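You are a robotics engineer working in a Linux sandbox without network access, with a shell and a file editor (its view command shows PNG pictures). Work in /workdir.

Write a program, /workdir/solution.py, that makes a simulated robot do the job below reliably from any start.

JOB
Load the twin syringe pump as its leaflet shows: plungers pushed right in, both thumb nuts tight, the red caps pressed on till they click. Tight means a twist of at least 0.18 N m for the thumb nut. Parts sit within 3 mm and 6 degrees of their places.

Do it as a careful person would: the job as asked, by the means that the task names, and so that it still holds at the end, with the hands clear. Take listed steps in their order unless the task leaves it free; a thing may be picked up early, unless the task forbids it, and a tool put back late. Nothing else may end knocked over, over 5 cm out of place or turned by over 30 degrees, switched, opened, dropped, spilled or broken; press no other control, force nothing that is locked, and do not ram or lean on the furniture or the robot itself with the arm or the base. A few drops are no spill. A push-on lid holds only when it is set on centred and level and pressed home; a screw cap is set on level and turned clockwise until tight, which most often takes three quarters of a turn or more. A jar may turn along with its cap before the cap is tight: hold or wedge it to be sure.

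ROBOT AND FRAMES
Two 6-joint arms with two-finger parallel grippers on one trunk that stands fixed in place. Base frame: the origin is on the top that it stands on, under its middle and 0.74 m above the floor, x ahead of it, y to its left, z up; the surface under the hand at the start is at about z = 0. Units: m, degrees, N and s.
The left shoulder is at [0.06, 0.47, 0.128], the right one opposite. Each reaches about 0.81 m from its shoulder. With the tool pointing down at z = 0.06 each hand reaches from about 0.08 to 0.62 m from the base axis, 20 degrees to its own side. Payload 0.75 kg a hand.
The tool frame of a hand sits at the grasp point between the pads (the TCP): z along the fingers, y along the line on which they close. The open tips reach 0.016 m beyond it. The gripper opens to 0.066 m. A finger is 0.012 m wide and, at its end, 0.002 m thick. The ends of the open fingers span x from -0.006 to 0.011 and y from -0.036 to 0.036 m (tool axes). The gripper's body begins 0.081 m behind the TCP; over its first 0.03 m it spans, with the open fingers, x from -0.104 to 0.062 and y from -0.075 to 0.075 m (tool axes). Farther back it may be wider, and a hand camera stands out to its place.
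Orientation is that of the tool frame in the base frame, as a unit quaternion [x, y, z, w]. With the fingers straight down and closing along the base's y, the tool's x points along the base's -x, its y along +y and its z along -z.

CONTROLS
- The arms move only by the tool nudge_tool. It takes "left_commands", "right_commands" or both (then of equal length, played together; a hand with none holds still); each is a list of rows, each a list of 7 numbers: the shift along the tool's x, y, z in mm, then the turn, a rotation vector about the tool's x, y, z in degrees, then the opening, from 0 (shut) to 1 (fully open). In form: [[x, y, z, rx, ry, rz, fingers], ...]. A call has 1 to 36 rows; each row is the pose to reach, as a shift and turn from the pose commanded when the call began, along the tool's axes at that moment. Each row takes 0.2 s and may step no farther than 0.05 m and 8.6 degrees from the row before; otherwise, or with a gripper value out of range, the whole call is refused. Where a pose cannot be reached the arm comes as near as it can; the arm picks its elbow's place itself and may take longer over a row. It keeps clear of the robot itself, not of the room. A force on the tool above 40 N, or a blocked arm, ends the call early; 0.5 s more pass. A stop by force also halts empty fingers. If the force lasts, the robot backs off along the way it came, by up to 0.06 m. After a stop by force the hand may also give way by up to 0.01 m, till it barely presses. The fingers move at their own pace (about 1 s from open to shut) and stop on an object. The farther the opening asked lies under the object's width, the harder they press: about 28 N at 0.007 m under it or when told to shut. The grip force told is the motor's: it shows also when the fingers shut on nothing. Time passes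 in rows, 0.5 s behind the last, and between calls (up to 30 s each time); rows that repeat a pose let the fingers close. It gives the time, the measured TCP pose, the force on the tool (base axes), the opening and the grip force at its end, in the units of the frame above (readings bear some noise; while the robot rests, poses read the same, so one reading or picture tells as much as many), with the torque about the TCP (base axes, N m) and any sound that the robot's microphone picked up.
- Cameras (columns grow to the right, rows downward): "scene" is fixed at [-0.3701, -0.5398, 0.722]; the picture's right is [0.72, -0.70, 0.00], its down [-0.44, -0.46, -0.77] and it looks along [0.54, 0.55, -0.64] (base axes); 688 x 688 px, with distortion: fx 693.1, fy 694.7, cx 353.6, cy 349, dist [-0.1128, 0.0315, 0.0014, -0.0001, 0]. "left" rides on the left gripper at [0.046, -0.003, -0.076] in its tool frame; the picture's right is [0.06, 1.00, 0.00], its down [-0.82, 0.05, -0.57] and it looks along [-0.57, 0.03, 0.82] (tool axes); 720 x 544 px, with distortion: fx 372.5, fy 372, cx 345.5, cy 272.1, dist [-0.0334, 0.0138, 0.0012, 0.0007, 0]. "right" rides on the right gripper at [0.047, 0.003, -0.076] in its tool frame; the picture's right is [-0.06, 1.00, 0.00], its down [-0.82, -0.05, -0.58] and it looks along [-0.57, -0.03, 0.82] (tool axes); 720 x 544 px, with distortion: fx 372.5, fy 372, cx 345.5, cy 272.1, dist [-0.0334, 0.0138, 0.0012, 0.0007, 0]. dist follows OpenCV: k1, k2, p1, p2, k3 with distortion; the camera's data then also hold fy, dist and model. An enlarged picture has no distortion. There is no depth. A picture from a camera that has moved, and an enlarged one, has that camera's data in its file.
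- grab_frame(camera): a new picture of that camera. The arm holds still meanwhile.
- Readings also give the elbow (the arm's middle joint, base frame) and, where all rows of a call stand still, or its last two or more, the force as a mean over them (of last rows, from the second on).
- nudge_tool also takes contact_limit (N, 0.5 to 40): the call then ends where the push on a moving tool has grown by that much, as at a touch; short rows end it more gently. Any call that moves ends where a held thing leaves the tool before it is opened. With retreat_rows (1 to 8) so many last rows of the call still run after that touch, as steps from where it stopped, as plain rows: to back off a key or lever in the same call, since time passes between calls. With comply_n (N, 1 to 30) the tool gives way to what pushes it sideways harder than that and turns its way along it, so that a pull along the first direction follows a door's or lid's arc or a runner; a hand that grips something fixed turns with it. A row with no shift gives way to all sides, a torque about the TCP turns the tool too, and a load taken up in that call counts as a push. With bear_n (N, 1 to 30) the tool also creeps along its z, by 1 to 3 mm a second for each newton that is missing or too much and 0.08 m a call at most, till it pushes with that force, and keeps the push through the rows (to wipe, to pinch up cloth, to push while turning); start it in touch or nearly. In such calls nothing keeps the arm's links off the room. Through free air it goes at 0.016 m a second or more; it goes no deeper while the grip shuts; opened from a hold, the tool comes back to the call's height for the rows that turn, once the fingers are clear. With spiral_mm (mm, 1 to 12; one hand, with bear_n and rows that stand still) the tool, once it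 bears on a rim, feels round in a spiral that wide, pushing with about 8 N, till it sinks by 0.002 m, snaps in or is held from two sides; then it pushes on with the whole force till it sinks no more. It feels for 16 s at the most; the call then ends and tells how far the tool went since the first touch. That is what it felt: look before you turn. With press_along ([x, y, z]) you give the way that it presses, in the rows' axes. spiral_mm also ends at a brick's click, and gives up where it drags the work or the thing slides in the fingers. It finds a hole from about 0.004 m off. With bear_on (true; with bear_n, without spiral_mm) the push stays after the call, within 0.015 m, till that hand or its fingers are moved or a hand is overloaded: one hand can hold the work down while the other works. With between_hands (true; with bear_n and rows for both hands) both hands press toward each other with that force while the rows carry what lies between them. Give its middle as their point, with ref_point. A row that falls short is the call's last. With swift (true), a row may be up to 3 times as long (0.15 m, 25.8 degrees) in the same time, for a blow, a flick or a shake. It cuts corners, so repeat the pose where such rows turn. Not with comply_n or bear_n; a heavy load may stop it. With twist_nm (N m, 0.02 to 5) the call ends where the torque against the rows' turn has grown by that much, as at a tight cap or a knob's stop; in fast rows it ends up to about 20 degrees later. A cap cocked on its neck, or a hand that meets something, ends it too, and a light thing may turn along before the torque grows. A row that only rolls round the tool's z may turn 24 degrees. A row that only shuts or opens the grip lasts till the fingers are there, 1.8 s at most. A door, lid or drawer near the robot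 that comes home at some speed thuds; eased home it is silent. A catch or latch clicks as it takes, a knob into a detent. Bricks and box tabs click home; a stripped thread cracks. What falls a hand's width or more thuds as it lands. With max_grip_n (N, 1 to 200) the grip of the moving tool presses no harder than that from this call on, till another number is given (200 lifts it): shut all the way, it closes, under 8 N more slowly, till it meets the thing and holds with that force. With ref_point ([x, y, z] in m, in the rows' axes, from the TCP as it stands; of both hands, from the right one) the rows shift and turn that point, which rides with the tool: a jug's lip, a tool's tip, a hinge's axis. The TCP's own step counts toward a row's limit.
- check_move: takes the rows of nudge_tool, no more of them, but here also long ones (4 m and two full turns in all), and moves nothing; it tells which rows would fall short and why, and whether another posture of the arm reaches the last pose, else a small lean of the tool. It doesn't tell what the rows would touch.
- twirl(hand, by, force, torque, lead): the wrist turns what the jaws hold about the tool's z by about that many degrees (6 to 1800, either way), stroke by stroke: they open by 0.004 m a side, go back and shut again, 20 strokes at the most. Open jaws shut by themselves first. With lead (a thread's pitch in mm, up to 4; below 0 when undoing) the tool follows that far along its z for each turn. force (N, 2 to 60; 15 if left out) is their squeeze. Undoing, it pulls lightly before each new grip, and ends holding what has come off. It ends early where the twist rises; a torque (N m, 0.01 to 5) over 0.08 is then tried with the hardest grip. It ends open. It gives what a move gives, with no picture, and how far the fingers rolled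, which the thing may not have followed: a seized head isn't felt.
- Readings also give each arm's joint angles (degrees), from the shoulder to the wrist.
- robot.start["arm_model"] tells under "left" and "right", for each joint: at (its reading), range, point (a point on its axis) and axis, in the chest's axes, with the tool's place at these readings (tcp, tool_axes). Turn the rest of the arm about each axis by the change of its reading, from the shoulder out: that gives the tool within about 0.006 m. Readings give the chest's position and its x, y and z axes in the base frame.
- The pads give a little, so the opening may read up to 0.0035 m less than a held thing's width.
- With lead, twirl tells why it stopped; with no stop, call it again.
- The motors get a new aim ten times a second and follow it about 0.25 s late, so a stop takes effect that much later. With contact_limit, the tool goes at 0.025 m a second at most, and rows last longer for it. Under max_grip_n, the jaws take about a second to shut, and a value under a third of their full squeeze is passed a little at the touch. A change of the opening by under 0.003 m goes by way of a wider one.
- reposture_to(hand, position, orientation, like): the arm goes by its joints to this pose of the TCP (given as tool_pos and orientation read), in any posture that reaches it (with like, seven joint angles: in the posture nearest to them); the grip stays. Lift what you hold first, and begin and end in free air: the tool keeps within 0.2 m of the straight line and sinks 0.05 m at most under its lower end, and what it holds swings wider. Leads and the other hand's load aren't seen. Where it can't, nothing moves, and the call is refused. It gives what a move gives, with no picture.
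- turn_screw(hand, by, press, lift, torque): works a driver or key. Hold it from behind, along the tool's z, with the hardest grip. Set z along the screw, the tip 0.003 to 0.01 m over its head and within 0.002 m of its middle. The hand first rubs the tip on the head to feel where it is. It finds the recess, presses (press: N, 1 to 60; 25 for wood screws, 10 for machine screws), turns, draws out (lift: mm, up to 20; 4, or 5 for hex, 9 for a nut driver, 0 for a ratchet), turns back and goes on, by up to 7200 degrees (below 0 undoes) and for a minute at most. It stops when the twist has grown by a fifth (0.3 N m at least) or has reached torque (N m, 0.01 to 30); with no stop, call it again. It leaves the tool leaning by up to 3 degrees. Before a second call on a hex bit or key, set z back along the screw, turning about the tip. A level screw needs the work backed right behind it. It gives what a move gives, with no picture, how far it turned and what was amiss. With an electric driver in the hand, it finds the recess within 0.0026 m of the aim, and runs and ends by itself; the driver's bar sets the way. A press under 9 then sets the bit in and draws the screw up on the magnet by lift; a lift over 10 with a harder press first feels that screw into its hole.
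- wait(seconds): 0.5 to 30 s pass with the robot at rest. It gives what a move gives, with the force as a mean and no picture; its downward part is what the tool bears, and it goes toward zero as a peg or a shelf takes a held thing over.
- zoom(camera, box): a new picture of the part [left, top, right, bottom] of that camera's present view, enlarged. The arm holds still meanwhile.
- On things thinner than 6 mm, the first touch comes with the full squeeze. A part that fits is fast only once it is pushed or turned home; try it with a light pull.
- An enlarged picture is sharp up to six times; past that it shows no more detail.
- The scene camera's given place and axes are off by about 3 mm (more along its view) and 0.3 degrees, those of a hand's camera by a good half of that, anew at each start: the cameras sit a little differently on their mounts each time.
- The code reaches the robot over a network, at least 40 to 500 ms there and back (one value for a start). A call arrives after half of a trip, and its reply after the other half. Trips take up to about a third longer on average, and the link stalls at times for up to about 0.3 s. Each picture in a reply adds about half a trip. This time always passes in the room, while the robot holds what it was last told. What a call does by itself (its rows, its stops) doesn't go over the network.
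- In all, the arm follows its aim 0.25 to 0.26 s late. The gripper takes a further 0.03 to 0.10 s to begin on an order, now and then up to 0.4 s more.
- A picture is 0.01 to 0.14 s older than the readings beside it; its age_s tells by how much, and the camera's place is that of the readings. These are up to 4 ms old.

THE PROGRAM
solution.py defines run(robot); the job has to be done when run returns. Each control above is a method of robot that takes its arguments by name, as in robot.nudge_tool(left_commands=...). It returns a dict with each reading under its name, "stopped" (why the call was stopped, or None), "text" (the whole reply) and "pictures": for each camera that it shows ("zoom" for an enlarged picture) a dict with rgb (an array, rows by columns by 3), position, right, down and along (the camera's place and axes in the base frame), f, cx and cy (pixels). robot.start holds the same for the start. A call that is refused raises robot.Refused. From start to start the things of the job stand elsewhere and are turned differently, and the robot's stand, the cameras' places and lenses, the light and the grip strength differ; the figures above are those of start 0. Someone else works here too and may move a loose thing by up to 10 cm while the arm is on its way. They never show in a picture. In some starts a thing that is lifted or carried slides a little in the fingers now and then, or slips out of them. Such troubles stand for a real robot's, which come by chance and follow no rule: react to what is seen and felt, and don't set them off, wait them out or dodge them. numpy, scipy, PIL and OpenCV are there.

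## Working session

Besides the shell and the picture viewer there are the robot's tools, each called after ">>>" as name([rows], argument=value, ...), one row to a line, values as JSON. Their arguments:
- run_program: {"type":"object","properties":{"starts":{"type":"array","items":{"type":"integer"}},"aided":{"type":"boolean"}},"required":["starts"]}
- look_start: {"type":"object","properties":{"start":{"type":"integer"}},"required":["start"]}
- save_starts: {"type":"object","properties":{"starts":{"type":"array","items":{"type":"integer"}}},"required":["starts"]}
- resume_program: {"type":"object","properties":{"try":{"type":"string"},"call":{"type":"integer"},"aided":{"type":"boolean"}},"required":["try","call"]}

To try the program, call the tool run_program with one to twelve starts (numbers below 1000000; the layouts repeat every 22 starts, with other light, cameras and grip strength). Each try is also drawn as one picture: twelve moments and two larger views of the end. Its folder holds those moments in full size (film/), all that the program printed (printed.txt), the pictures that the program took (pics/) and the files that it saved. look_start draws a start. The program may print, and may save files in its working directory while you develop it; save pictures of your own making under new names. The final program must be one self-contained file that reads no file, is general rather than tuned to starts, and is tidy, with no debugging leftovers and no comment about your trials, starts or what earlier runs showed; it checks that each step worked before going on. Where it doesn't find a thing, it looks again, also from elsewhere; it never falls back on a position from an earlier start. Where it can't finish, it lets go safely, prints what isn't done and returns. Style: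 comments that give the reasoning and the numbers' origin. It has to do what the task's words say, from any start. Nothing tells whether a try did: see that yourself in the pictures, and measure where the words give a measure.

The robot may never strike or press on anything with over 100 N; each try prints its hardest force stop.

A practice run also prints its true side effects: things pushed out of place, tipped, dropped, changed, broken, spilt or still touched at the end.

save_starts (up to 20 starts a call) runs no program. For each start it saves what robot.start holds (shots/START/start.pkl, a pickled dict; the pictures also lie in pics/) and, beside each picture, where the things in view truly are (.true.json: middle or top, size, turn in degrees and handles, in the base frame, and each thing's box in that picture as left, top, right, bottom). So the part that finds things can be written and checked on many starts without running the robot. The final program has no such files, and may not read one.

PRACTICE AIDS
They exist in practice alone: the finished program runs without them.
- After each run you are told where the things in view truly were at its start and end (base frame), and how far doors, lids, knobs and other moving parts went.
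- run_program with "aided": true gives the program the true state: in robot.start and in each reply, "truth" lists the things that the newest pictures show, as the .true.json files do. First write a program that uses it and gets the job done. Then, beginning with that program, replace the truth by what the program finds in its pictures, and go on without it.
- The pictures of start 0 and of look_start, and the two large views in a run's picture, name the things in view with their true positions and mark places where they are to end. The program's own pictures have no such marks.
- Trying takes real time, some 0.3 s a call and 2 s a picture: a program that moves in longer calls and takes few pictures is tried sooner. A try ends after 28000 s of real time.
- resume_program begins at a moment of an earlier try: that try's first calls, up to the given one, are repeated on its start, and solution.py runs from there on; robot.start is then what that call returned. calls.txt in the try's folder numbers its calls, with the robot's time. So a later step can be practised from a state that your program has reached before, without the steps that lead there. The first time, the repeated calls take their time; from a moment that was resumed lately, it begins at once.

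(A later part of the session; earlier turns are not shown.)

```bash
cd /workdir; ls; wc -l src/*; ls dev; ls runs | tail
```

```text
build.sh
dev
pics
runs
shots
solution.py
src
start0
   161 src/10_geometry.py
   180 src/20_models.py
   284 src/30_vision.py
    86 src/35_belief.py
   292 src/40_arm.py
   162 src/45_world.py
   316 src/50_plan.py
   174 src/55_find.py
   247 src/60_task.py
   255 src/70_job.py
  2157 total
P.json
__pycache__
ba.py
bench.py
err.pkl
err7.pkl
err8.pkl
faces.py
flips.py
geometry_old.py
j.py
kin.py
last.sh
lib.py
lib0.py
m.py
models_dev.py
mount.pkl
off.py
plot.py
poses.pkl
r.py
sheet.py
sub.py
sv.py
t_find.py
tail.py
v.py
vision_old.py
x1.py
x2.py
x3.py
x4.py
x5.py
x6.py
z.py
036_start6
037_start2
037_start4
037_start8
037_start9
038_start8
039_start25
039_start28
039_start30
039_start31
```

```bash
cd /workdir; cat src/10_geometry.py src/20_models.py src/30_vision.py
```

```text
import collections
import functools
import itertools
import re

import cv2
import numpy as np
from scipy.optimize import linprog
from scipy.spatial.transform import Rotation

MM = 0.001
X, Y, Z = np.eye(3)


# ----------------------------------------------------------------------------------------------
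# Geometry. Poses are 4 x 4 matrices; a twist is (shift in m, turn in rad) in a pose's own axes.
# ----------------------------------------------------------------------------------------------

def rot(axis, degrees):
    return cv2.Rodrigues(np.radians(degrees) * np.asarray(axis, float))[0]


def frame(R=np.eye(3), p=(0, 0, 0)):
    T = np.eye(4)
    T[:3, :3], T[:3, 3] = R, p
    return T


def shift(p):
    return frame(p=p)


def spin(axis, degrees):
    return frame(rot(axis, degrees))


def inv(T):
    return frame(T[:3, :3].T, -T[:3, :3].T @ T[:3, 3])


def apply(T, points):
    return np.asarray(points) @ np.swapaxes(T[..., :3, :3], -1, -2) + (T[:, None, :3, 3] if T.ndim > 2
                                                                      else T[:3, 3])


def skew(v):
    return np.cross(np.eye(3), np.asarray(v)[..., None, :])


def from_twist(twist):
    """The screw motion of a twist, or of each in an array of them."""
    turn = np.linalg.norm(twist[..., 3:], axis=-1)[..., None, None] + 1e-7
    K = skew(twist[..., 3:]) / turn
    T = np.tile(np.eye(4), twist.shape[:-1] + (1, 1))
    T[..., :3, :3] += np.sin(turn) * K + (1 - np.cos(turn)) * K @ K
    swept = np.eye(3) + (1 - np.cos(turn)) / turn * K + (1 - np.sin(turn) / turn) * K @ K
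    T[..., :3, 3:] = swept @ twist[..., :3, None]
    return T


def step_between(A, B):
    """Shift (m) and rotation vector (rad) from pose A to pose B, in A's axes."""
    D = inv(A) @ B
    return np.r_[D[:3, 3], Rotation.from_matrix(D[:3, :3]).as_rotvec()]


def between(A, B, share):
    step = step_between(A, B) * share
    return A @ frame(cv2.Rodrigues(step[3:])[0], step[:3])


def adjoint(T):
    """Carries a twist from the axes of T to the axes that T is given in."""
    R = T[:3, :3]
    return np.block([[R, skew(T[:3, 3]) @ R], [np.zeros((3, 3)), R]])


def apart(A, B):
    """Distance (m) and angle (degrees) between two poses."""
    step = step_between(A, B)
    return np.linalg.norm(step[:3]), np.degrees(np.linalg.norm(step[3:]))


def unit(v):
    return np.asarray(v) / (np.linalg.norm(v, axis=-1, keepdims=True) + 1e-12)


def angle(a, b):
    return np.degrees(np.arccos(np.clip(unit(a) @ unit(b), -1, 1)))


def turn_onto(a, b):
    """The smallest rotation that takes direction a to direction b."""
    return rot(unit(np.cross(a, b)), angle(a, b))


def heading(v):
    return np.degrees(np.arctan2(v[1], v[0]))


def spread(mm, degrees):
    """Covariance of a twist from standard deviations (one number, or one an axis)."""
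    return np.diag(np.r_[np.ones(3) * mm * MM, np.radians(np.ones(3) * degrees)] ** 2)


class Solid:
    """A convex piece of a model, lofted through rings (mm) with equally many corners."""

    def __init__(self, paint, *rings):
        self.paint = paint
        self.corners = np.concatenate(rings) * MM
        n, layers = len(rings[0]), len(rings)
        faces = [list(range(n)), list(range(n * (layers - 1), n * layers))]
        for k, i in itertools.product(range(layers - 1), range(n)):
            j = (i + 1) % n
            faces.append([k * n + i, k * n + j, k * n + n + j, k * n + n + i])
        self.middle = self.corners.mean(0)
        self.radius = np.linalg.norm(self.corners - self.middle, axis=1).max()
        normals, offsets, sides = [], [], {}
        for f, face in enumerate(faces):
            p = self.corners[face]
            normal = unit(np.cross(p - p[0], np.roll(p, -1, 0) - p[0]).sum(0) * 1e6)
            normal *= np.sign(normal @ (p.mean(0) - self.middle))
            normals.append(normal)
            offsets.append(normal @ p.mean(0))
            for edge in zip(face, face[1:] + face[:1]):
                sides.setdefault(tuple(sorted(edge)), []).append(f)
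        self.normals, self.offsets = np.array(normals), np.array(offsets)
        self.edges, self.sides = np.array(list(sides)), np.array(list(sides.values()))
        # Faces that meet at under 35 degrees stand for a smooth surface: no line shows there.
        a, b = self.normals[self.sides.T]
        self.sharp = (a * b).sum(1) < np.cos(np.radians(35))

    def pierce(self, origin, rays):
        """How far along each ray the solid begins (inf for a miss), and at which face."""
        slope = rays @ self.normals.T
        slope[np.abs(slope) < 1e-12] = 1e-12
        reach = (self.offsets - self.normals @ origin) / slope
        entering = np.where(slope < 0, reach, -np.inf)
        first, last = entering.max(1), np.where(slope > 0, reach, np.inf).min(1)
        return np.where((first < last) & (first > 0), first, np.inf), entering.argmax(1)

    def distance(self, points):
        """Distance from the solid (a lower bound near its edges); negative inside."""
        return (points @ self.normals.T - self.offsets).max(-1)


def rectangle(x0, x1, y0, y1, z):
    return np.array([[x0, y0, z], [x1, y0, z], [x1, y1, z], [x0, y1, z]], float)


def box(paint, x0, x1, y0, y1, z0, z1):
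    return Solid(paint, rectangle(x0, x1, y0, y1, z0), rectangle(x0, x1, y0, y1, z1))


def turned(paint, profile, axis='y', at=(0, 0), sides=32):
    """A body of revolution; profile lists (place along the axis, radius)."""
    a = np.arange(sides) * 2 * np.pi / sides
    order = [0, 2, 1] if axis == 'y' else [0, 1, 2]
    return Solid(paint, *[np.c_[at[0] + r * np.cos(a), at[1] + r * np.sin(a), np.full(sides, h)]
                          [:, order] for h, r in profile])
# ----------------------------------------------------------------------------------------------
# Models, in mm, measured on the things themselves with the hand cameras.
# ----------------------------------------------------------------------------------------------

# Colours (red, green, blue) in even light. Steel mirrors its surroundings and has none of its own.
PAINTS = {
    'mat': (.36, .46, .42), 'board': (.5, .51, .52), 'dark': (.2, .2, .2), 'knurled': (.27, .27, .27),
    'black': (.04, .04, .04), 'white': (.8, .79, .73), 'bright': (.72, .72, .72), 'seal': (.97, .97, .95), 'glass': (.54, .56, .55),
    'blue': (.17, .24, .42), 'red': (.76, .28, .25), 'orange': (.92, .57, .31),
    'green': (.28, .55, .4), 'steel': None, 'hole': None}


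class Shape:
    """A kind of thing: `solids` as the cameras see it, `bulk` as the hands must go round it.

    `rests` are the turns with which it can lie; they become poses on the plane z = 0.
    """

    def __init__(self, name, solids, bulk, rests=(np.eye(4),)):
        self.name, self.solids, self.bulk = name, solids, bulk
        self.corners = np.concatenate([solid.corners for solid in bulk])
        self.middle = (self.corners.min(0) + self.corners.max(0)) / 2
        self.rests = [self.lying(turn) for turn in rests]

    def lying(self, turn):
        return shift(-np.r_[apply(turn, self.middle)[:2], apply(turn, self.corners)[:, 2].min()]) @ turn


def notched(x0, x1, y0, y1, bottom, vertex, top, notches):
    """A dark rail with right-angled V notches."""
    wide = top - vertex
    feet = zip((x0, *notches), (*notches, x1))
    crests = zip((x0, *np.add(notches, wide)), (*np.subtract(notches, wide), x1))
    return [box('dark', x0, x1, y0, y1, bottom, vertex)] + [
        Solid('dark', rectangle(*foot, y0, y1, vertex), rectangle(*crest, y0, y1, top)) for foot, crest in zip(feet, crests)]


def pump_shape():
    """Origin in the middle of the case's bottom, on 7 mm feet; y points the way the nozzles do."""
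    def rounded(inset, z):
        turns = np.radians([quarter + a for quarter in (0, 90, 180, 270) for a in (0, 30, 60, 90)])
        centres = np.repeat([[1, 1], [-1, 1], [-1, -1], [1, -1]], 4, 0) * [57.5, 120]
        return np.c_[centres + (5 - inset) * np.c_[np.cos(turns), np.sin(turns)], np.full(16, z)]
    top = 45.4
    case = Solid('white', rounded(0, 0), *[rounded(4.9 * (1 - np.cos(a)), top - 4.9 * (1 - np.sin(a)))
                                           for a in np.radians([0, 30, 60, 90])])
    saddles = [piece for y in ((0, 22), (64.1, 74)) for piece in notched(-54, 54, *y, top, 61.6, 73.1, (-34, 34))]
    plate = Solid('steel', rectangle(-54, 54, -10.1, -6.1, top), rectangle(-54, 54, -10.1, -6.1, 64.5),
                  rectangle(-54, 54, -10.1, -7.5, 66.3))
    carriage = [box('dark', -53.8, 53.8, -81.9, -51.4, top, 58.7),
                box('dark', -45.8, 45.8, -108, -100.4, top, 58.6)]
    posts, studs = [], []
    for y, a, b, (foot, shoulder, head) in ((12, 10, 4, (73.1, 90.5, 92.3)),
                                            (-66.2, 4, 9, (58.7, 76.5, 79))):
        posts.append(Solid('steel', *[rectangle(-a + c, a - c, y - b + c, y + b - c, z)
                                      for c, z in ((0, foot), (0, shoulder), (1.5, head))]))
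        studs.append(turned('steel', [(head, 2.9), (104.5, 2.9), (105.5, 2)], 'z', (0, y), 16))
    rods = [turned('steel', [(-100.4, r), (-10.1, r)], 'y', (x, 51.8), 16)
            for x, r in ((-39, 2), (0, 4), (39, 2))]
    bulk = [box('white', -62.5, 62.5, -125, 125, -7, top), box('steel', -41, 41, -100, -11, top, 54),
            box('steel', -3, 3, 9, 15, 90, 108), box('steel', -3, 3, -69, -63, 79, 108), plate]
    return Shape('pump', [case, plate] + saddles + carriage + posts + studs + rods,
                 bulk + saddles + carriage + posts)


def board_shape():
    """The board on which barrels, plungers and caps are laid out, with its rails."""
    solids = [box('board', -109.6, 109.6, -159.7, 159.7, 0, 9.7)] + notched(-95, -20, -28, -12, 9.7, 19.9, 23.3, (-80, -35))
    for y in ((54, 62), (118, 126)):
        solids += notched(-100, -10, *y, 9.7, 15.6, 24.1, (-80, -30)) + notched(5, 95, *y, 9.7, 19.2, 25.1, (25, 75))
    return Shape('board', solids, solids)


def leaflet_shape():
    """An A3 sheet that leans back by 30 degrees over its foot; its drawings' green and orange mark it."""
    def slab(paint, y0, y1, low, high, front):
        return Solid(paint, *[rectangle(v / 2 + front, v / 2 + front + 1, y0, y1, v * .866) for v in (low, high)])
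    return Shape('leaflet', [slab('white', -210, 210, 0, 298, 0), slab('green', -143, -119, 13, 70, -.3),
                             slab('green', 65, 93, 45, 76, -.3), slab('orange', -99, -86, 12, 71, -.3)],
                 [Solid('white', rectangle(-12, 200, -222, 222, 0), rectangle(140, 160, -222, 222, 270))])


def pinch(point, depth, yaws, leans):
    """Tool poses that pinch at this point, the fingertips going `depth` past it.

    The pads' middle is 2 mm along the tool's x and their ends are 16 mm along its z. A lean turns
    the tool about the line on which it closes, which the pads allow on flat and round sides alike.
    """
    return np.array([shift(np.array(point) * MM) @ spin(Z, yaw) @ spin(Y, 180 - lean)
                     @ shift(np.array([-2, 0, depth - 16 - 5 * abs(np.sin(np.radians(lean)))]) * MM)
                     for yaw in yaws for lean in leans])


class Part(Shape):
    """A loose part. `twins` are the turns that leave it the same.

    `grips` lists (width, tool poses): the first of them can bring it to its seat, the others serve
    when it has fallen badly. It is laid down in its first rest or, where the hand cannot turn it
    that far, in one of `halfway`: from these it tips the right way, or is taken once more.
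    """

    def __init__(self, name, solids, bulk, rests, twins, grips, halfway=()):
        super().__init__(name, solids, bulk, rests)
        self.twins, self.lays = np.array(twins), self.rests[:1] + [self.lying(turn) for turn in halfway]
        self.axis = unit(step_between(*twins[:2])[3:]) if len(twins) > 4 else np.zeros(3)  # of a round part
        self.grips = np.concatenate([poses for _, poses in grips])
        self.widths = np.concatenate([np.full(len(poses), width * MM) for width, poses in grips])
        self.seating = len(grips[0][1])

    def flip(self, axis):
        return shift(self.middle) @ spin(axis, 180) @ shift(-self.middle)

    def alike(self, one, other):
        """Whether two poses have the same side up."""
        return angle((one @ self.twins)[:, 2, :3], other[2, :3]).min() < 20


def round_part(name, pieces, hole, tilts, grips, halfway=()):
    """A part turned about y, its origin in the end that faces the pump's carriage."""
    solids = [turned(paint, profile) for paint, profile in pieces]
    solids += [turned('hole', [(-.02, hole), (0, hole)])] if hole else []
    bulk = [turned(paint, [profile[0], profile[-1]], sides=8) for paint, profile in pieces]
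    return Part(name, solids, bulk, [spin(X, tilt) for tilt in tilts], [spin(Y, a) for a in range(0, 360, 10)],
                grips, halfway)


def flipped(axis, height):
    return shift(Z * height / 2 * MM) @ spin(axis, 180) @ shift(-Z * height / 2 * MM)


LEANS, ALL_ROUND, ACROSS, ALONG = range(-50, 51, 10), range(-180, 180, 15), (90, -90), (0, 180)
PUMP, BOARD, LEAFLET = FIXTURES = pump_shape(), board_shape(), leaflet_shape()
BARREL = round_part(  # held between the two saddles
    'barrel', [('blue', [(0, 14.8), (3.9, 14.8)]), ('glass', [(3.9, 9.5), (81.1, 9.5)]),
               ('blue', [(81.1, 9.4), (85.1, 9.4)]), ('blue', [(85.1, 4.9), (91.4, 4.9)]),
               ('steel', [(91.4, 2), (98.5, 2)])],
    9.4, (-3.8,), [(19, pinch((0, y, 0), depth, ACROSS, LEANS)) for y, depth in ((48, 9), (20, 5), (48, 3), (74, 4))])
PLUNGER = round_part(  # held on the 40 mm that stay out, its tip in the camera's view
    'plunger', [('blue', [(0, 10.8), (4.8, 10.8)]), ('bright', [(4.8, 6.8), (113.4, 6.8)]),
                ('seal', [(113.4, 7.1), (123.8, 7.1), (125, 6)])],
    0, (-1.8,), [(13.5, pinch((0, 20, 0), 9, (90,), LEANS[4:]))]
    + [(13.5, pinch((0, y, 0), 4, ACROSS, LEANS)) for y in (20, 48, 76, 104)])
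CAP = round_part(  # its rail is 6 mm under its axis
    'cap', [('red', [(0, 6), (.5, 6.52), (21.5, 6.52), (22, 6)])],
    4.3, (0, 90, -90), [(13, pinch((0, 13, 0), 3.5, ACROSS, LEANS)), (22, pinch((0, 11, 0), 2.5, ALONG, (0,)))]
    + [(13, pinch((0, y, 0), 2.5, ACROSS, ALL_ROUND[6:19])) for y in (6, 16)],
    [spin(X, 40), spin(X, -40)])  # it falls flat from up to 60 degrees
BAR = Part(
    'clamp bar', [box('orange', -47.9, 47.9, -7.9, 7.9, 0, 8.2), box('hole', -10.6, 10.6, -4.7, 4.7, -.02, 8.22)],
    [box('orange', x, x + 24, -8, 8, 0, 8.2) for x in range(-48, 48, 24)],
    [np.eye(4), spin(X, 90)], [np.eye(4), spin(Z, 180), flipped(X, 8.2), flipped(Y, 8.2)],
    [(16, pinch((x, 0, 4), 2.5, ALONG, LEANS)) for x in (0, 22, 41)]
    + [(8.2, spin(X, 90) @ pinch((x, 4.1, 0), 1, ALONG, LEANS)) for x in (18, 41)],
    [spin(X, 50), spin(X, -50)])  # it falls flat from up to 63 degrees
YOKE = Part(
    'yoke', [box('green', -52, 52, -13.9, 14.8, 0, 34.6), box('green', -52, 52, 14.8, 29.9, 29.1, 34.6),
< truncated lines 318-353 >
...e:
    """An enlarged picture: these have no distortion, so a pinhole camera describes them."""

    def __init__(self, shot):
        self.rgb = np.asarray(shot['rgb'])
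        self.f, self.centre = float(shot['f']), np.array([shot['cx'], shot['cy']], float)
        axes = np.array([shot['right'], shot['down'], shot['along']], float).T
        self.given = frame(Rotation.from_matrix(axes).as_matrix(), shot['position'])
        self.size = np.array(self.rgb.shape[1::-1])
        # Scaled so that the picture's bright parts are about as bright as the paints' table has it.
        exposure = 0.75 / max(np.percentile(self.rgb[::8, ::8], 90), 40)
        self.channels = self.rgb.astype(np.float32) @ CHANNELS.T * np.float32(exposure)
        self.hidden = np.zeros(self.rgb.shape[:2], np.uint8)

    def project(self, points):
        return points[..., :2] / np.maximum(points[..., 2:], 1e-3) * self.f + self.centre

    def rays(self, pixels):
        return np.c_[(pixels - self.centre) / self.f, np.ones(len(pixels))]

    def silhouette(self, solids, pose):
        mask = np.zeros(self.rgb.shape[:2], np.uint8)
        for solid in solids:
            points = apply(pose, solid.corners)
            if points[:, 2].min() > 0.002:
                hull = cv2.convexHull(np.clip(self.project(points), -3e4, 3e4).astype(np.int32))
                cv2.fillConvexPoly(mask, hull, 1)
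        return mask

    def hide(self, solids, pose, margin):
        grown = cv2.dilate(self.silhouette(solids, pose), np.ones((2 * margin + 1,) * 2, np.uint8))
        self.hidden |= grown

    def shows(self, pixels, margin=4):
        inside = np.all((pixels > margin) & (pixels < self.size - 1 - margin), -1)
        u = np.clip(pixels, 0, self.size - 1).astype(int)
        return inside & (self.hidden[u[..., 1], u[..., 0]] == 0)

    def takes_in(self, shape, pose):
        """Whether any of a shape at this pose (camera's frame) may lie in the picture."""
        points = apply(pose, shape.corners)
        pixels = self.project(points[points[:, 2] > 0.01])
        return len(pixels) > 0 and np.all((pixels.max(0) > 0) & (pixels.min(0) < self.size))

    def slopes(self, blur):
        """Steps of the channels along columns and rows, on a grid half the blur (px) wide."""
        cell = blur / 2
        small = cv2.resize(self.channels, None, fx=1 / cell, fy=1 / cell,
                           interpolation=cv2.INTER_AREA)
        small = cv2.GaussianBlur(small, (0, 0), 1.2)
        steps = np.dstack([cv2.Sobel(small, cv2.CV_32F, 1, 0), cv2.Sobel(small, cv2.CV_32F, 0, 1)])
        hidden = cv2.resize(self.hidden, small.shape[1::-1], interpolation=cv2.INTER_NEAREST)
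        steps[cv2.dilate(hidden, np.ones((3, 3), np.uint8)) > 0] = 0
        steps[[0, -1]] = steps[:, [0, -1]] = 0
        return steps / 2, cell


def cast(picture, placed, pixels):
    """Depth, paint and surface normal of what the models put at these pixels."""
    depth = np.full(len(pixels), np.inf)
    paint, normal = np.full(len(pixels), PAINT_INDEX['mat']), np.zeros((len(pixels), 3))
    rays = picture.rays(pixels)
    for solids, pose in placed:
        R, origin = pose[:3, :3], inv(pose)[:3, 3]
        for solid in solids:
            outline = picture.project(apply(pose, solid.corners))
            near = np.flatnonzero(np.all((pixels >= outline.min(0)) & (pixels <= outline.max(0)), 1))
            if len(near):
                reach, face = solid.pierce(origin, rays[near] @ R)
                nearer = reach < depth[near]
                hit = near[nearer]
                depth[hit], paint[hit] = reach[nearer], PAINT_INDEX[solid.paint]
                normal[hit] = solid.normals[face[nearer]] @ R.T
    return depth, paint, normal


def edge_points(picture, solids, pose, gap, reach):
    """Points about gap px apart on a model's outlines and creases, with their directions."""
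    eye = inv(pose)[:3, 3]
    ends = []
    for solid in solids:
        facing = (solid.normals @ eye > solid.offsets)[solid.sides].sum(1)
        ends.append(solid.corners[solid.edges[(facing == 1) | (facing == 2) & solid.sharp]])
    ends = np.concatenate(ends)
    ends = ends[apply(pose, ends)[:, :, 2].min(1) > 0.01]
    a, b = picture.project(apply(pose, ends)).transpose(1, 0, 2)
    length = np.linalg.norm(b - a, axis=1)
    run = np.r_[0, np.cumsum(np.minimum(length, 2000))]
    marks = np.arange(gap / 2, run[-1], gap)
    edge = np.searchsorted(run, marks) - 1
    along = ends[edge, 1] - ends[edge, 0]
    points = ends[edge, 0] + along * ((marks - run[edge]) / np.diff(run)[edge])[:, None]
    pixels = picture.project(apply(pose, points))
    keep = np.all((pixels > -reach) & (pixels < picture.size + reach), 1)
    return points[keep], unit(b - a)[edge[keep]] @ [[0, 1], [-1, 0]]


class Edges:
    """Visible edge points of the chosen models, each with the change of colour expected across."""

    def __init__(self, picture, placed, chosen, gap=7.0, reach=0):
        found = [edge_points(picture, *placed[i], gap, reach) for i in chosen]
        body = np.concatenate([np.full(len(p), i) for i, (p, _) in zip(chosen, found)])
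        points, across = (np.concatenate(a) for a in zip(*found))
        seen = np.concatenate([apply(placed[i][1], p) for i, (p, _) in zip(chosen, found)])
        u = picture.project(seen)
        depth, paint, normal = cast(picture, placed, np.r_[u, u - 2 * across, u + 2 * across])
        _, before, after = paint.reshape(3, -1)
        bend = (normal[len(u):2 * len(u)] * normal[2 * len(u):]).sum(1)
        change = COLOURS[after] - COLOURS[before]
        signed = PLAIN[before] & PLAIN[after] & (np.linalg.norm(change, axis=1) > 0.12)
        keep = (depth[:len(u)] > seen[:, 2] - 0.4 * MM) & ((before != after) | (bend < 0.85))
        if not reach:
            keep &= picture.shows(u)
        self.body, self.points, self.across = body[keep], points[keep], across[keep]
        self.change, self.signed = unit(change[keep]), signed[keep]
        # Creases and shiny steel may show or not, as the light has it: they count less.
        self.weight = np.where(self.signed, 1.0, 0.3)
        # A knurl's teeth stand 0.45 mm to either side of its model's outline.
        knurl, hole = ((before == PAINT_INDEX[p]) | (after == PAINT_INDEX[p]) for p in ('knurled', 'black'))
        self.ripple = ((knurl & ~hole) * 0.45 * MM * picture.f / seen[:, 2])[keep]

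    def peaks(self, picture, pixels, reach):
        """The three clearest edges across each point: their offsets (px) and strengths (0 to 1)."""
        steps = np.arange(-reach - 2, reach + 3)
        along = self.across @ [[0, 1], [-1, 0]]
        profile = 0
        for side in (-1.5, 0, 1.5):
            u = (pixels + side * along)[:, None] + steps[:, None] * self.across[:, None]
            profile = profile + cv2.remap(picture.channels, u.astype(np.float32), None,
                                          cv2.INTER_LINEAR, borderMode=cv2.BORDER_REPLICATE) / 3
        step = profile[:, 2:] - profile[:, :-2]
        step = np.where(self.signed[:, None], np.einsum('nkc,nc->nk', step, self.change),
                        np.linalg.norm(step * [1, .5, .5], axis=2))
        a, b, c = step[:, :-2], step[:, 1:-1], step[:, 2:]
        offset = steps[2:-2] + 0.5 * (a - c) / np.minimum(a - 2 * b + c, -1e-9)
        height = np.where((b > a) & (b >= c) & (b > 0), b, 0)
        best = np.argsort(-height, 1)[:, :3]
        offset, height = (np.take_along_axis(v, best, 1) for v in (offset, height))
        # Grain and texture grow with brightness; a weak peak beside a strong one is its echo.
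        faint = 0.012 + 0.055 * profile[:, reach - 1:reach + 6, 0].mean(1, keepdims=True)
        strength = height ** 2 / (height ** 2 + faint ** 2) * np.sqrt(height / (height[:, :1] + 1e-9))
        return np.where(height > 0, offset, 0), strength


class Fit:
    """Corrects the poses of the models in a picture, held by what was known before.

    `things` lists (solids, pose in the camera's frame). The unknowns z are scaled to be standard
    normal beforehand, and moves[i] @ z is the twist that corrects thing i.
    """

    def __init__(self, picture, things, moves):
        self.picture, self.things, self.moves = picture, things, moves
        self.identity = np.eye(moves.shape[2])
        self.z, self.covariance = np.zeros(moves.shape[2]), self.identity
        self.support, self.count = np.zeros(len(things)), np.zeros(len(things))

    def placed(self):
        corrections = from_twist(self.moves @ self.z)
        return [(solids, pose @ T) for (solids, pose), T in zip(self.things, corrections)]

    def linearise(self, edges):
        """The edge points' pixels, and how these move with the unknowns."""
        seen, moves = np.zeros((len(edges.body), 3)), np.zeros((len(edges.body), 3, len(self.z)))
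        for i, (_, pose) in enumerate(self.placed()):
            mine = edges.body == i
            points = edges.points[mine]
            seen[mine] = apply(pose, points)
            moves[mine] = pose[:3, :3] @ (self.moves[i, :3] - skew(points) @ self.moves[i, 3:])
        depth = np.maximum(seen[:, 2], 1e-3)[:, None, None]
        flow = (moves[:, :2] - seen[:, :2, None] / depth * moves[:, 2:]) * self.picture.f / depth
        return self.picture.project(seen), flow

    def pixels(self, edges, pick, tries):
        """Where the picked edge points fall for each of many values of the unknowns."""
        seen = np.zeros((len(tries), len(pick), 3), np.float32)
        for i in np.unique(edges.body[pick]):
            mine = edges.body[pick] == i
            poses = self.things[i][1] @ from_twist(tries @ self.moves[i].T)
            seen[:, mine] = apply(poses, edges.points[pick[mine]])
        return self.picture.project(seen)

    def search(self, chosen, guesses):
        """Values of the unknowns that put the edges on like edges, tried from blurred to sharp."""
        rng = np.random.default_rng(0)
        edges = Edges(self.picture, self.placed(), chosen, 6.0, reach=80)
        if len(edges.body) < 8:
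            return []
        # A small thing gets more than its share of the points.
        share = edges.weight / np.sqrt(np.bincount(edges.body)[edges.body])
        pick = rng.choice(len(share), min(len(share), 260), False, share / share.sum())
        across, signed, weight = edges.across[pick], edges.signed[pick], edges.weight[pick]
        change = np.where(signed[:, None], edges.change[pick], X)
        wanted = np.c_[change * across[:, :1], change * across[:, 1:]].astype(np.float32)
        flow = self.linearise(edges)[1][pick]
        motion = np.einsum('nak,nal->kl', flow, flow) / len(pick)
        blur = float(np.clip(np.sqrt(np.trace(motion)) / 4, 3, 14))
        kept, doubt = self.z[None], self.identity * 1.5
        while True:
            noise = rng.standard_normal((len(kept), 1800 // len(kept), len(self.z)))
            noise[:, 0] = 0
            tries = (kept[:, None] + noise @ np.linalg.cholesky(doubt).T).reshape(-1, len(self.z))
            slopes, cell = self.picture.slopes(blur)
            u = (self.pixels(edges, pick, tries) + 0.5) / cell
            u = np.clip(u, 0, np.array(slopes.shape[1::-1]) - 1).astype(int)
            step = np.einsum('hnc,nc->hn', slopes[u[..., 1], u[..., 0]], wanted)
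            step = np.where(signed, step, np.abs(step))
            score = (step / (np.abs(step) + 0.15)) @ weight / weight.sum() - 0.002 * (tries ** 2).sum(1)
            last = blur <= 3
            tries, kept = tries[np.argsort(-score)[:400]], []
            while len(tries) and len(kept) < (guesses if last else 15):
                kept.append(tries[0])
                away = tries - tries[0]
                tries = tries[((away @ motion) * away).sum(1) > (7 if last else blur) ** 2]
            if last:
                return kept
            kept = np.array(kept)
            doubt = np.linalg.inv(self.identity + motion / (0.55 * blur) ** 2)
            blur = max(blur / 1.6, 3)

    def refine(self, chosen, reaches=(16, 10, 4)):
        """Robust least squares on the distances across the edges; gives the share of them met.

        Parallel edges lie close together on these things, and some mix of them always fits. So
        each round starts from several places and keeps the one that meets the most edges.
        """
        rng = np.random.default_rng(0)
        self.support, self.count = np.zeros(len(self.things)), np.zeros(len(self.things))
        for reach in reaches:
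            edges = Edges(self.picture, self.placed(), chosen)
            if len(edges.body) < 8:
                return 0.0
            pixels, flow = self.linearise(edges)
            slope = np.einsum('nak,na->nk', flow, edges.across)
            offsets, strength = edges.peaks(self.picture, pixels, reach)
            doubt = np.linalg.inv(self.identity + slope.T @ slope / len(slope) / (reach / 5) ** 2)
            steps = rng.standard_normal((16 if reach > 6 else 1, len(self.z)))
            steps = steps @ np.linalg.cholesky(doubt).T
            steps[0] = 0

            def belief(width):
                misses = offsets - (steps @ slope.T)[..., None]
                return strength * np.exp(-0.5 * misses ** 2 / (width ** 2 + edges.ripple[:, None] ** 2))
            for width in np.geomspace(max(reach / 3, 2), 1.0, 7):
                beliefs = belief(width)
                aim = offsets[np.arange(len(offsets)), beliefs.argmax(2)]
                # Neighbouring points share their errors, so each counts as if 1.5 px off.
                weighted = slope.T * (beliefs.max(2) * edges.weight / (1.5 ** 2 + edges.ripple ** 2))[:, None]
                normal = weighted @ slope + self.identity
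                steps = np.linalg.solve(normal, weighted @ aim[..., None] - self.z[:, None])[..., 0]
            met, ends = belief(1.5).max(2) * edges.weight, self.z + steps
            merit = met.sum(1) - 0.3 * (ends ** 2).sum(1)
            best = merit.argmax()
            self.z, self.covariance = ends[best], np.linalg.inv(normal[best])
        self.count = np.bincount(edges.body, edges.weight, len(self.things))
        self.support = np.bincount(edges.body, met[best], len(self.things)) / (self.count + 1e-9)
        return merit[best] / (edges.weight.sum() + 10)

    def solve(self, chosen, good=0.72, guesses=4):
        """Refines from where the things were expected, then from a search's guesses till good."""
        def guessed():
            yield self.z
            self.z = np.zeros(len(self.z))
            yield from self.search(chosen, guesses)
        results = []
        for guess in guessed():
            self.z = guess
            results.append((self.refine(chosen), self.z, self.covariance, self.support, self.count))
            if results[-1][0] > good and self.support[self.count > 10].min(initial=1) > 0.6:
                break
        score, self.z, self.covariance, self.support, self.count = max(results, key=lambda r: r[0])
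        return score
```

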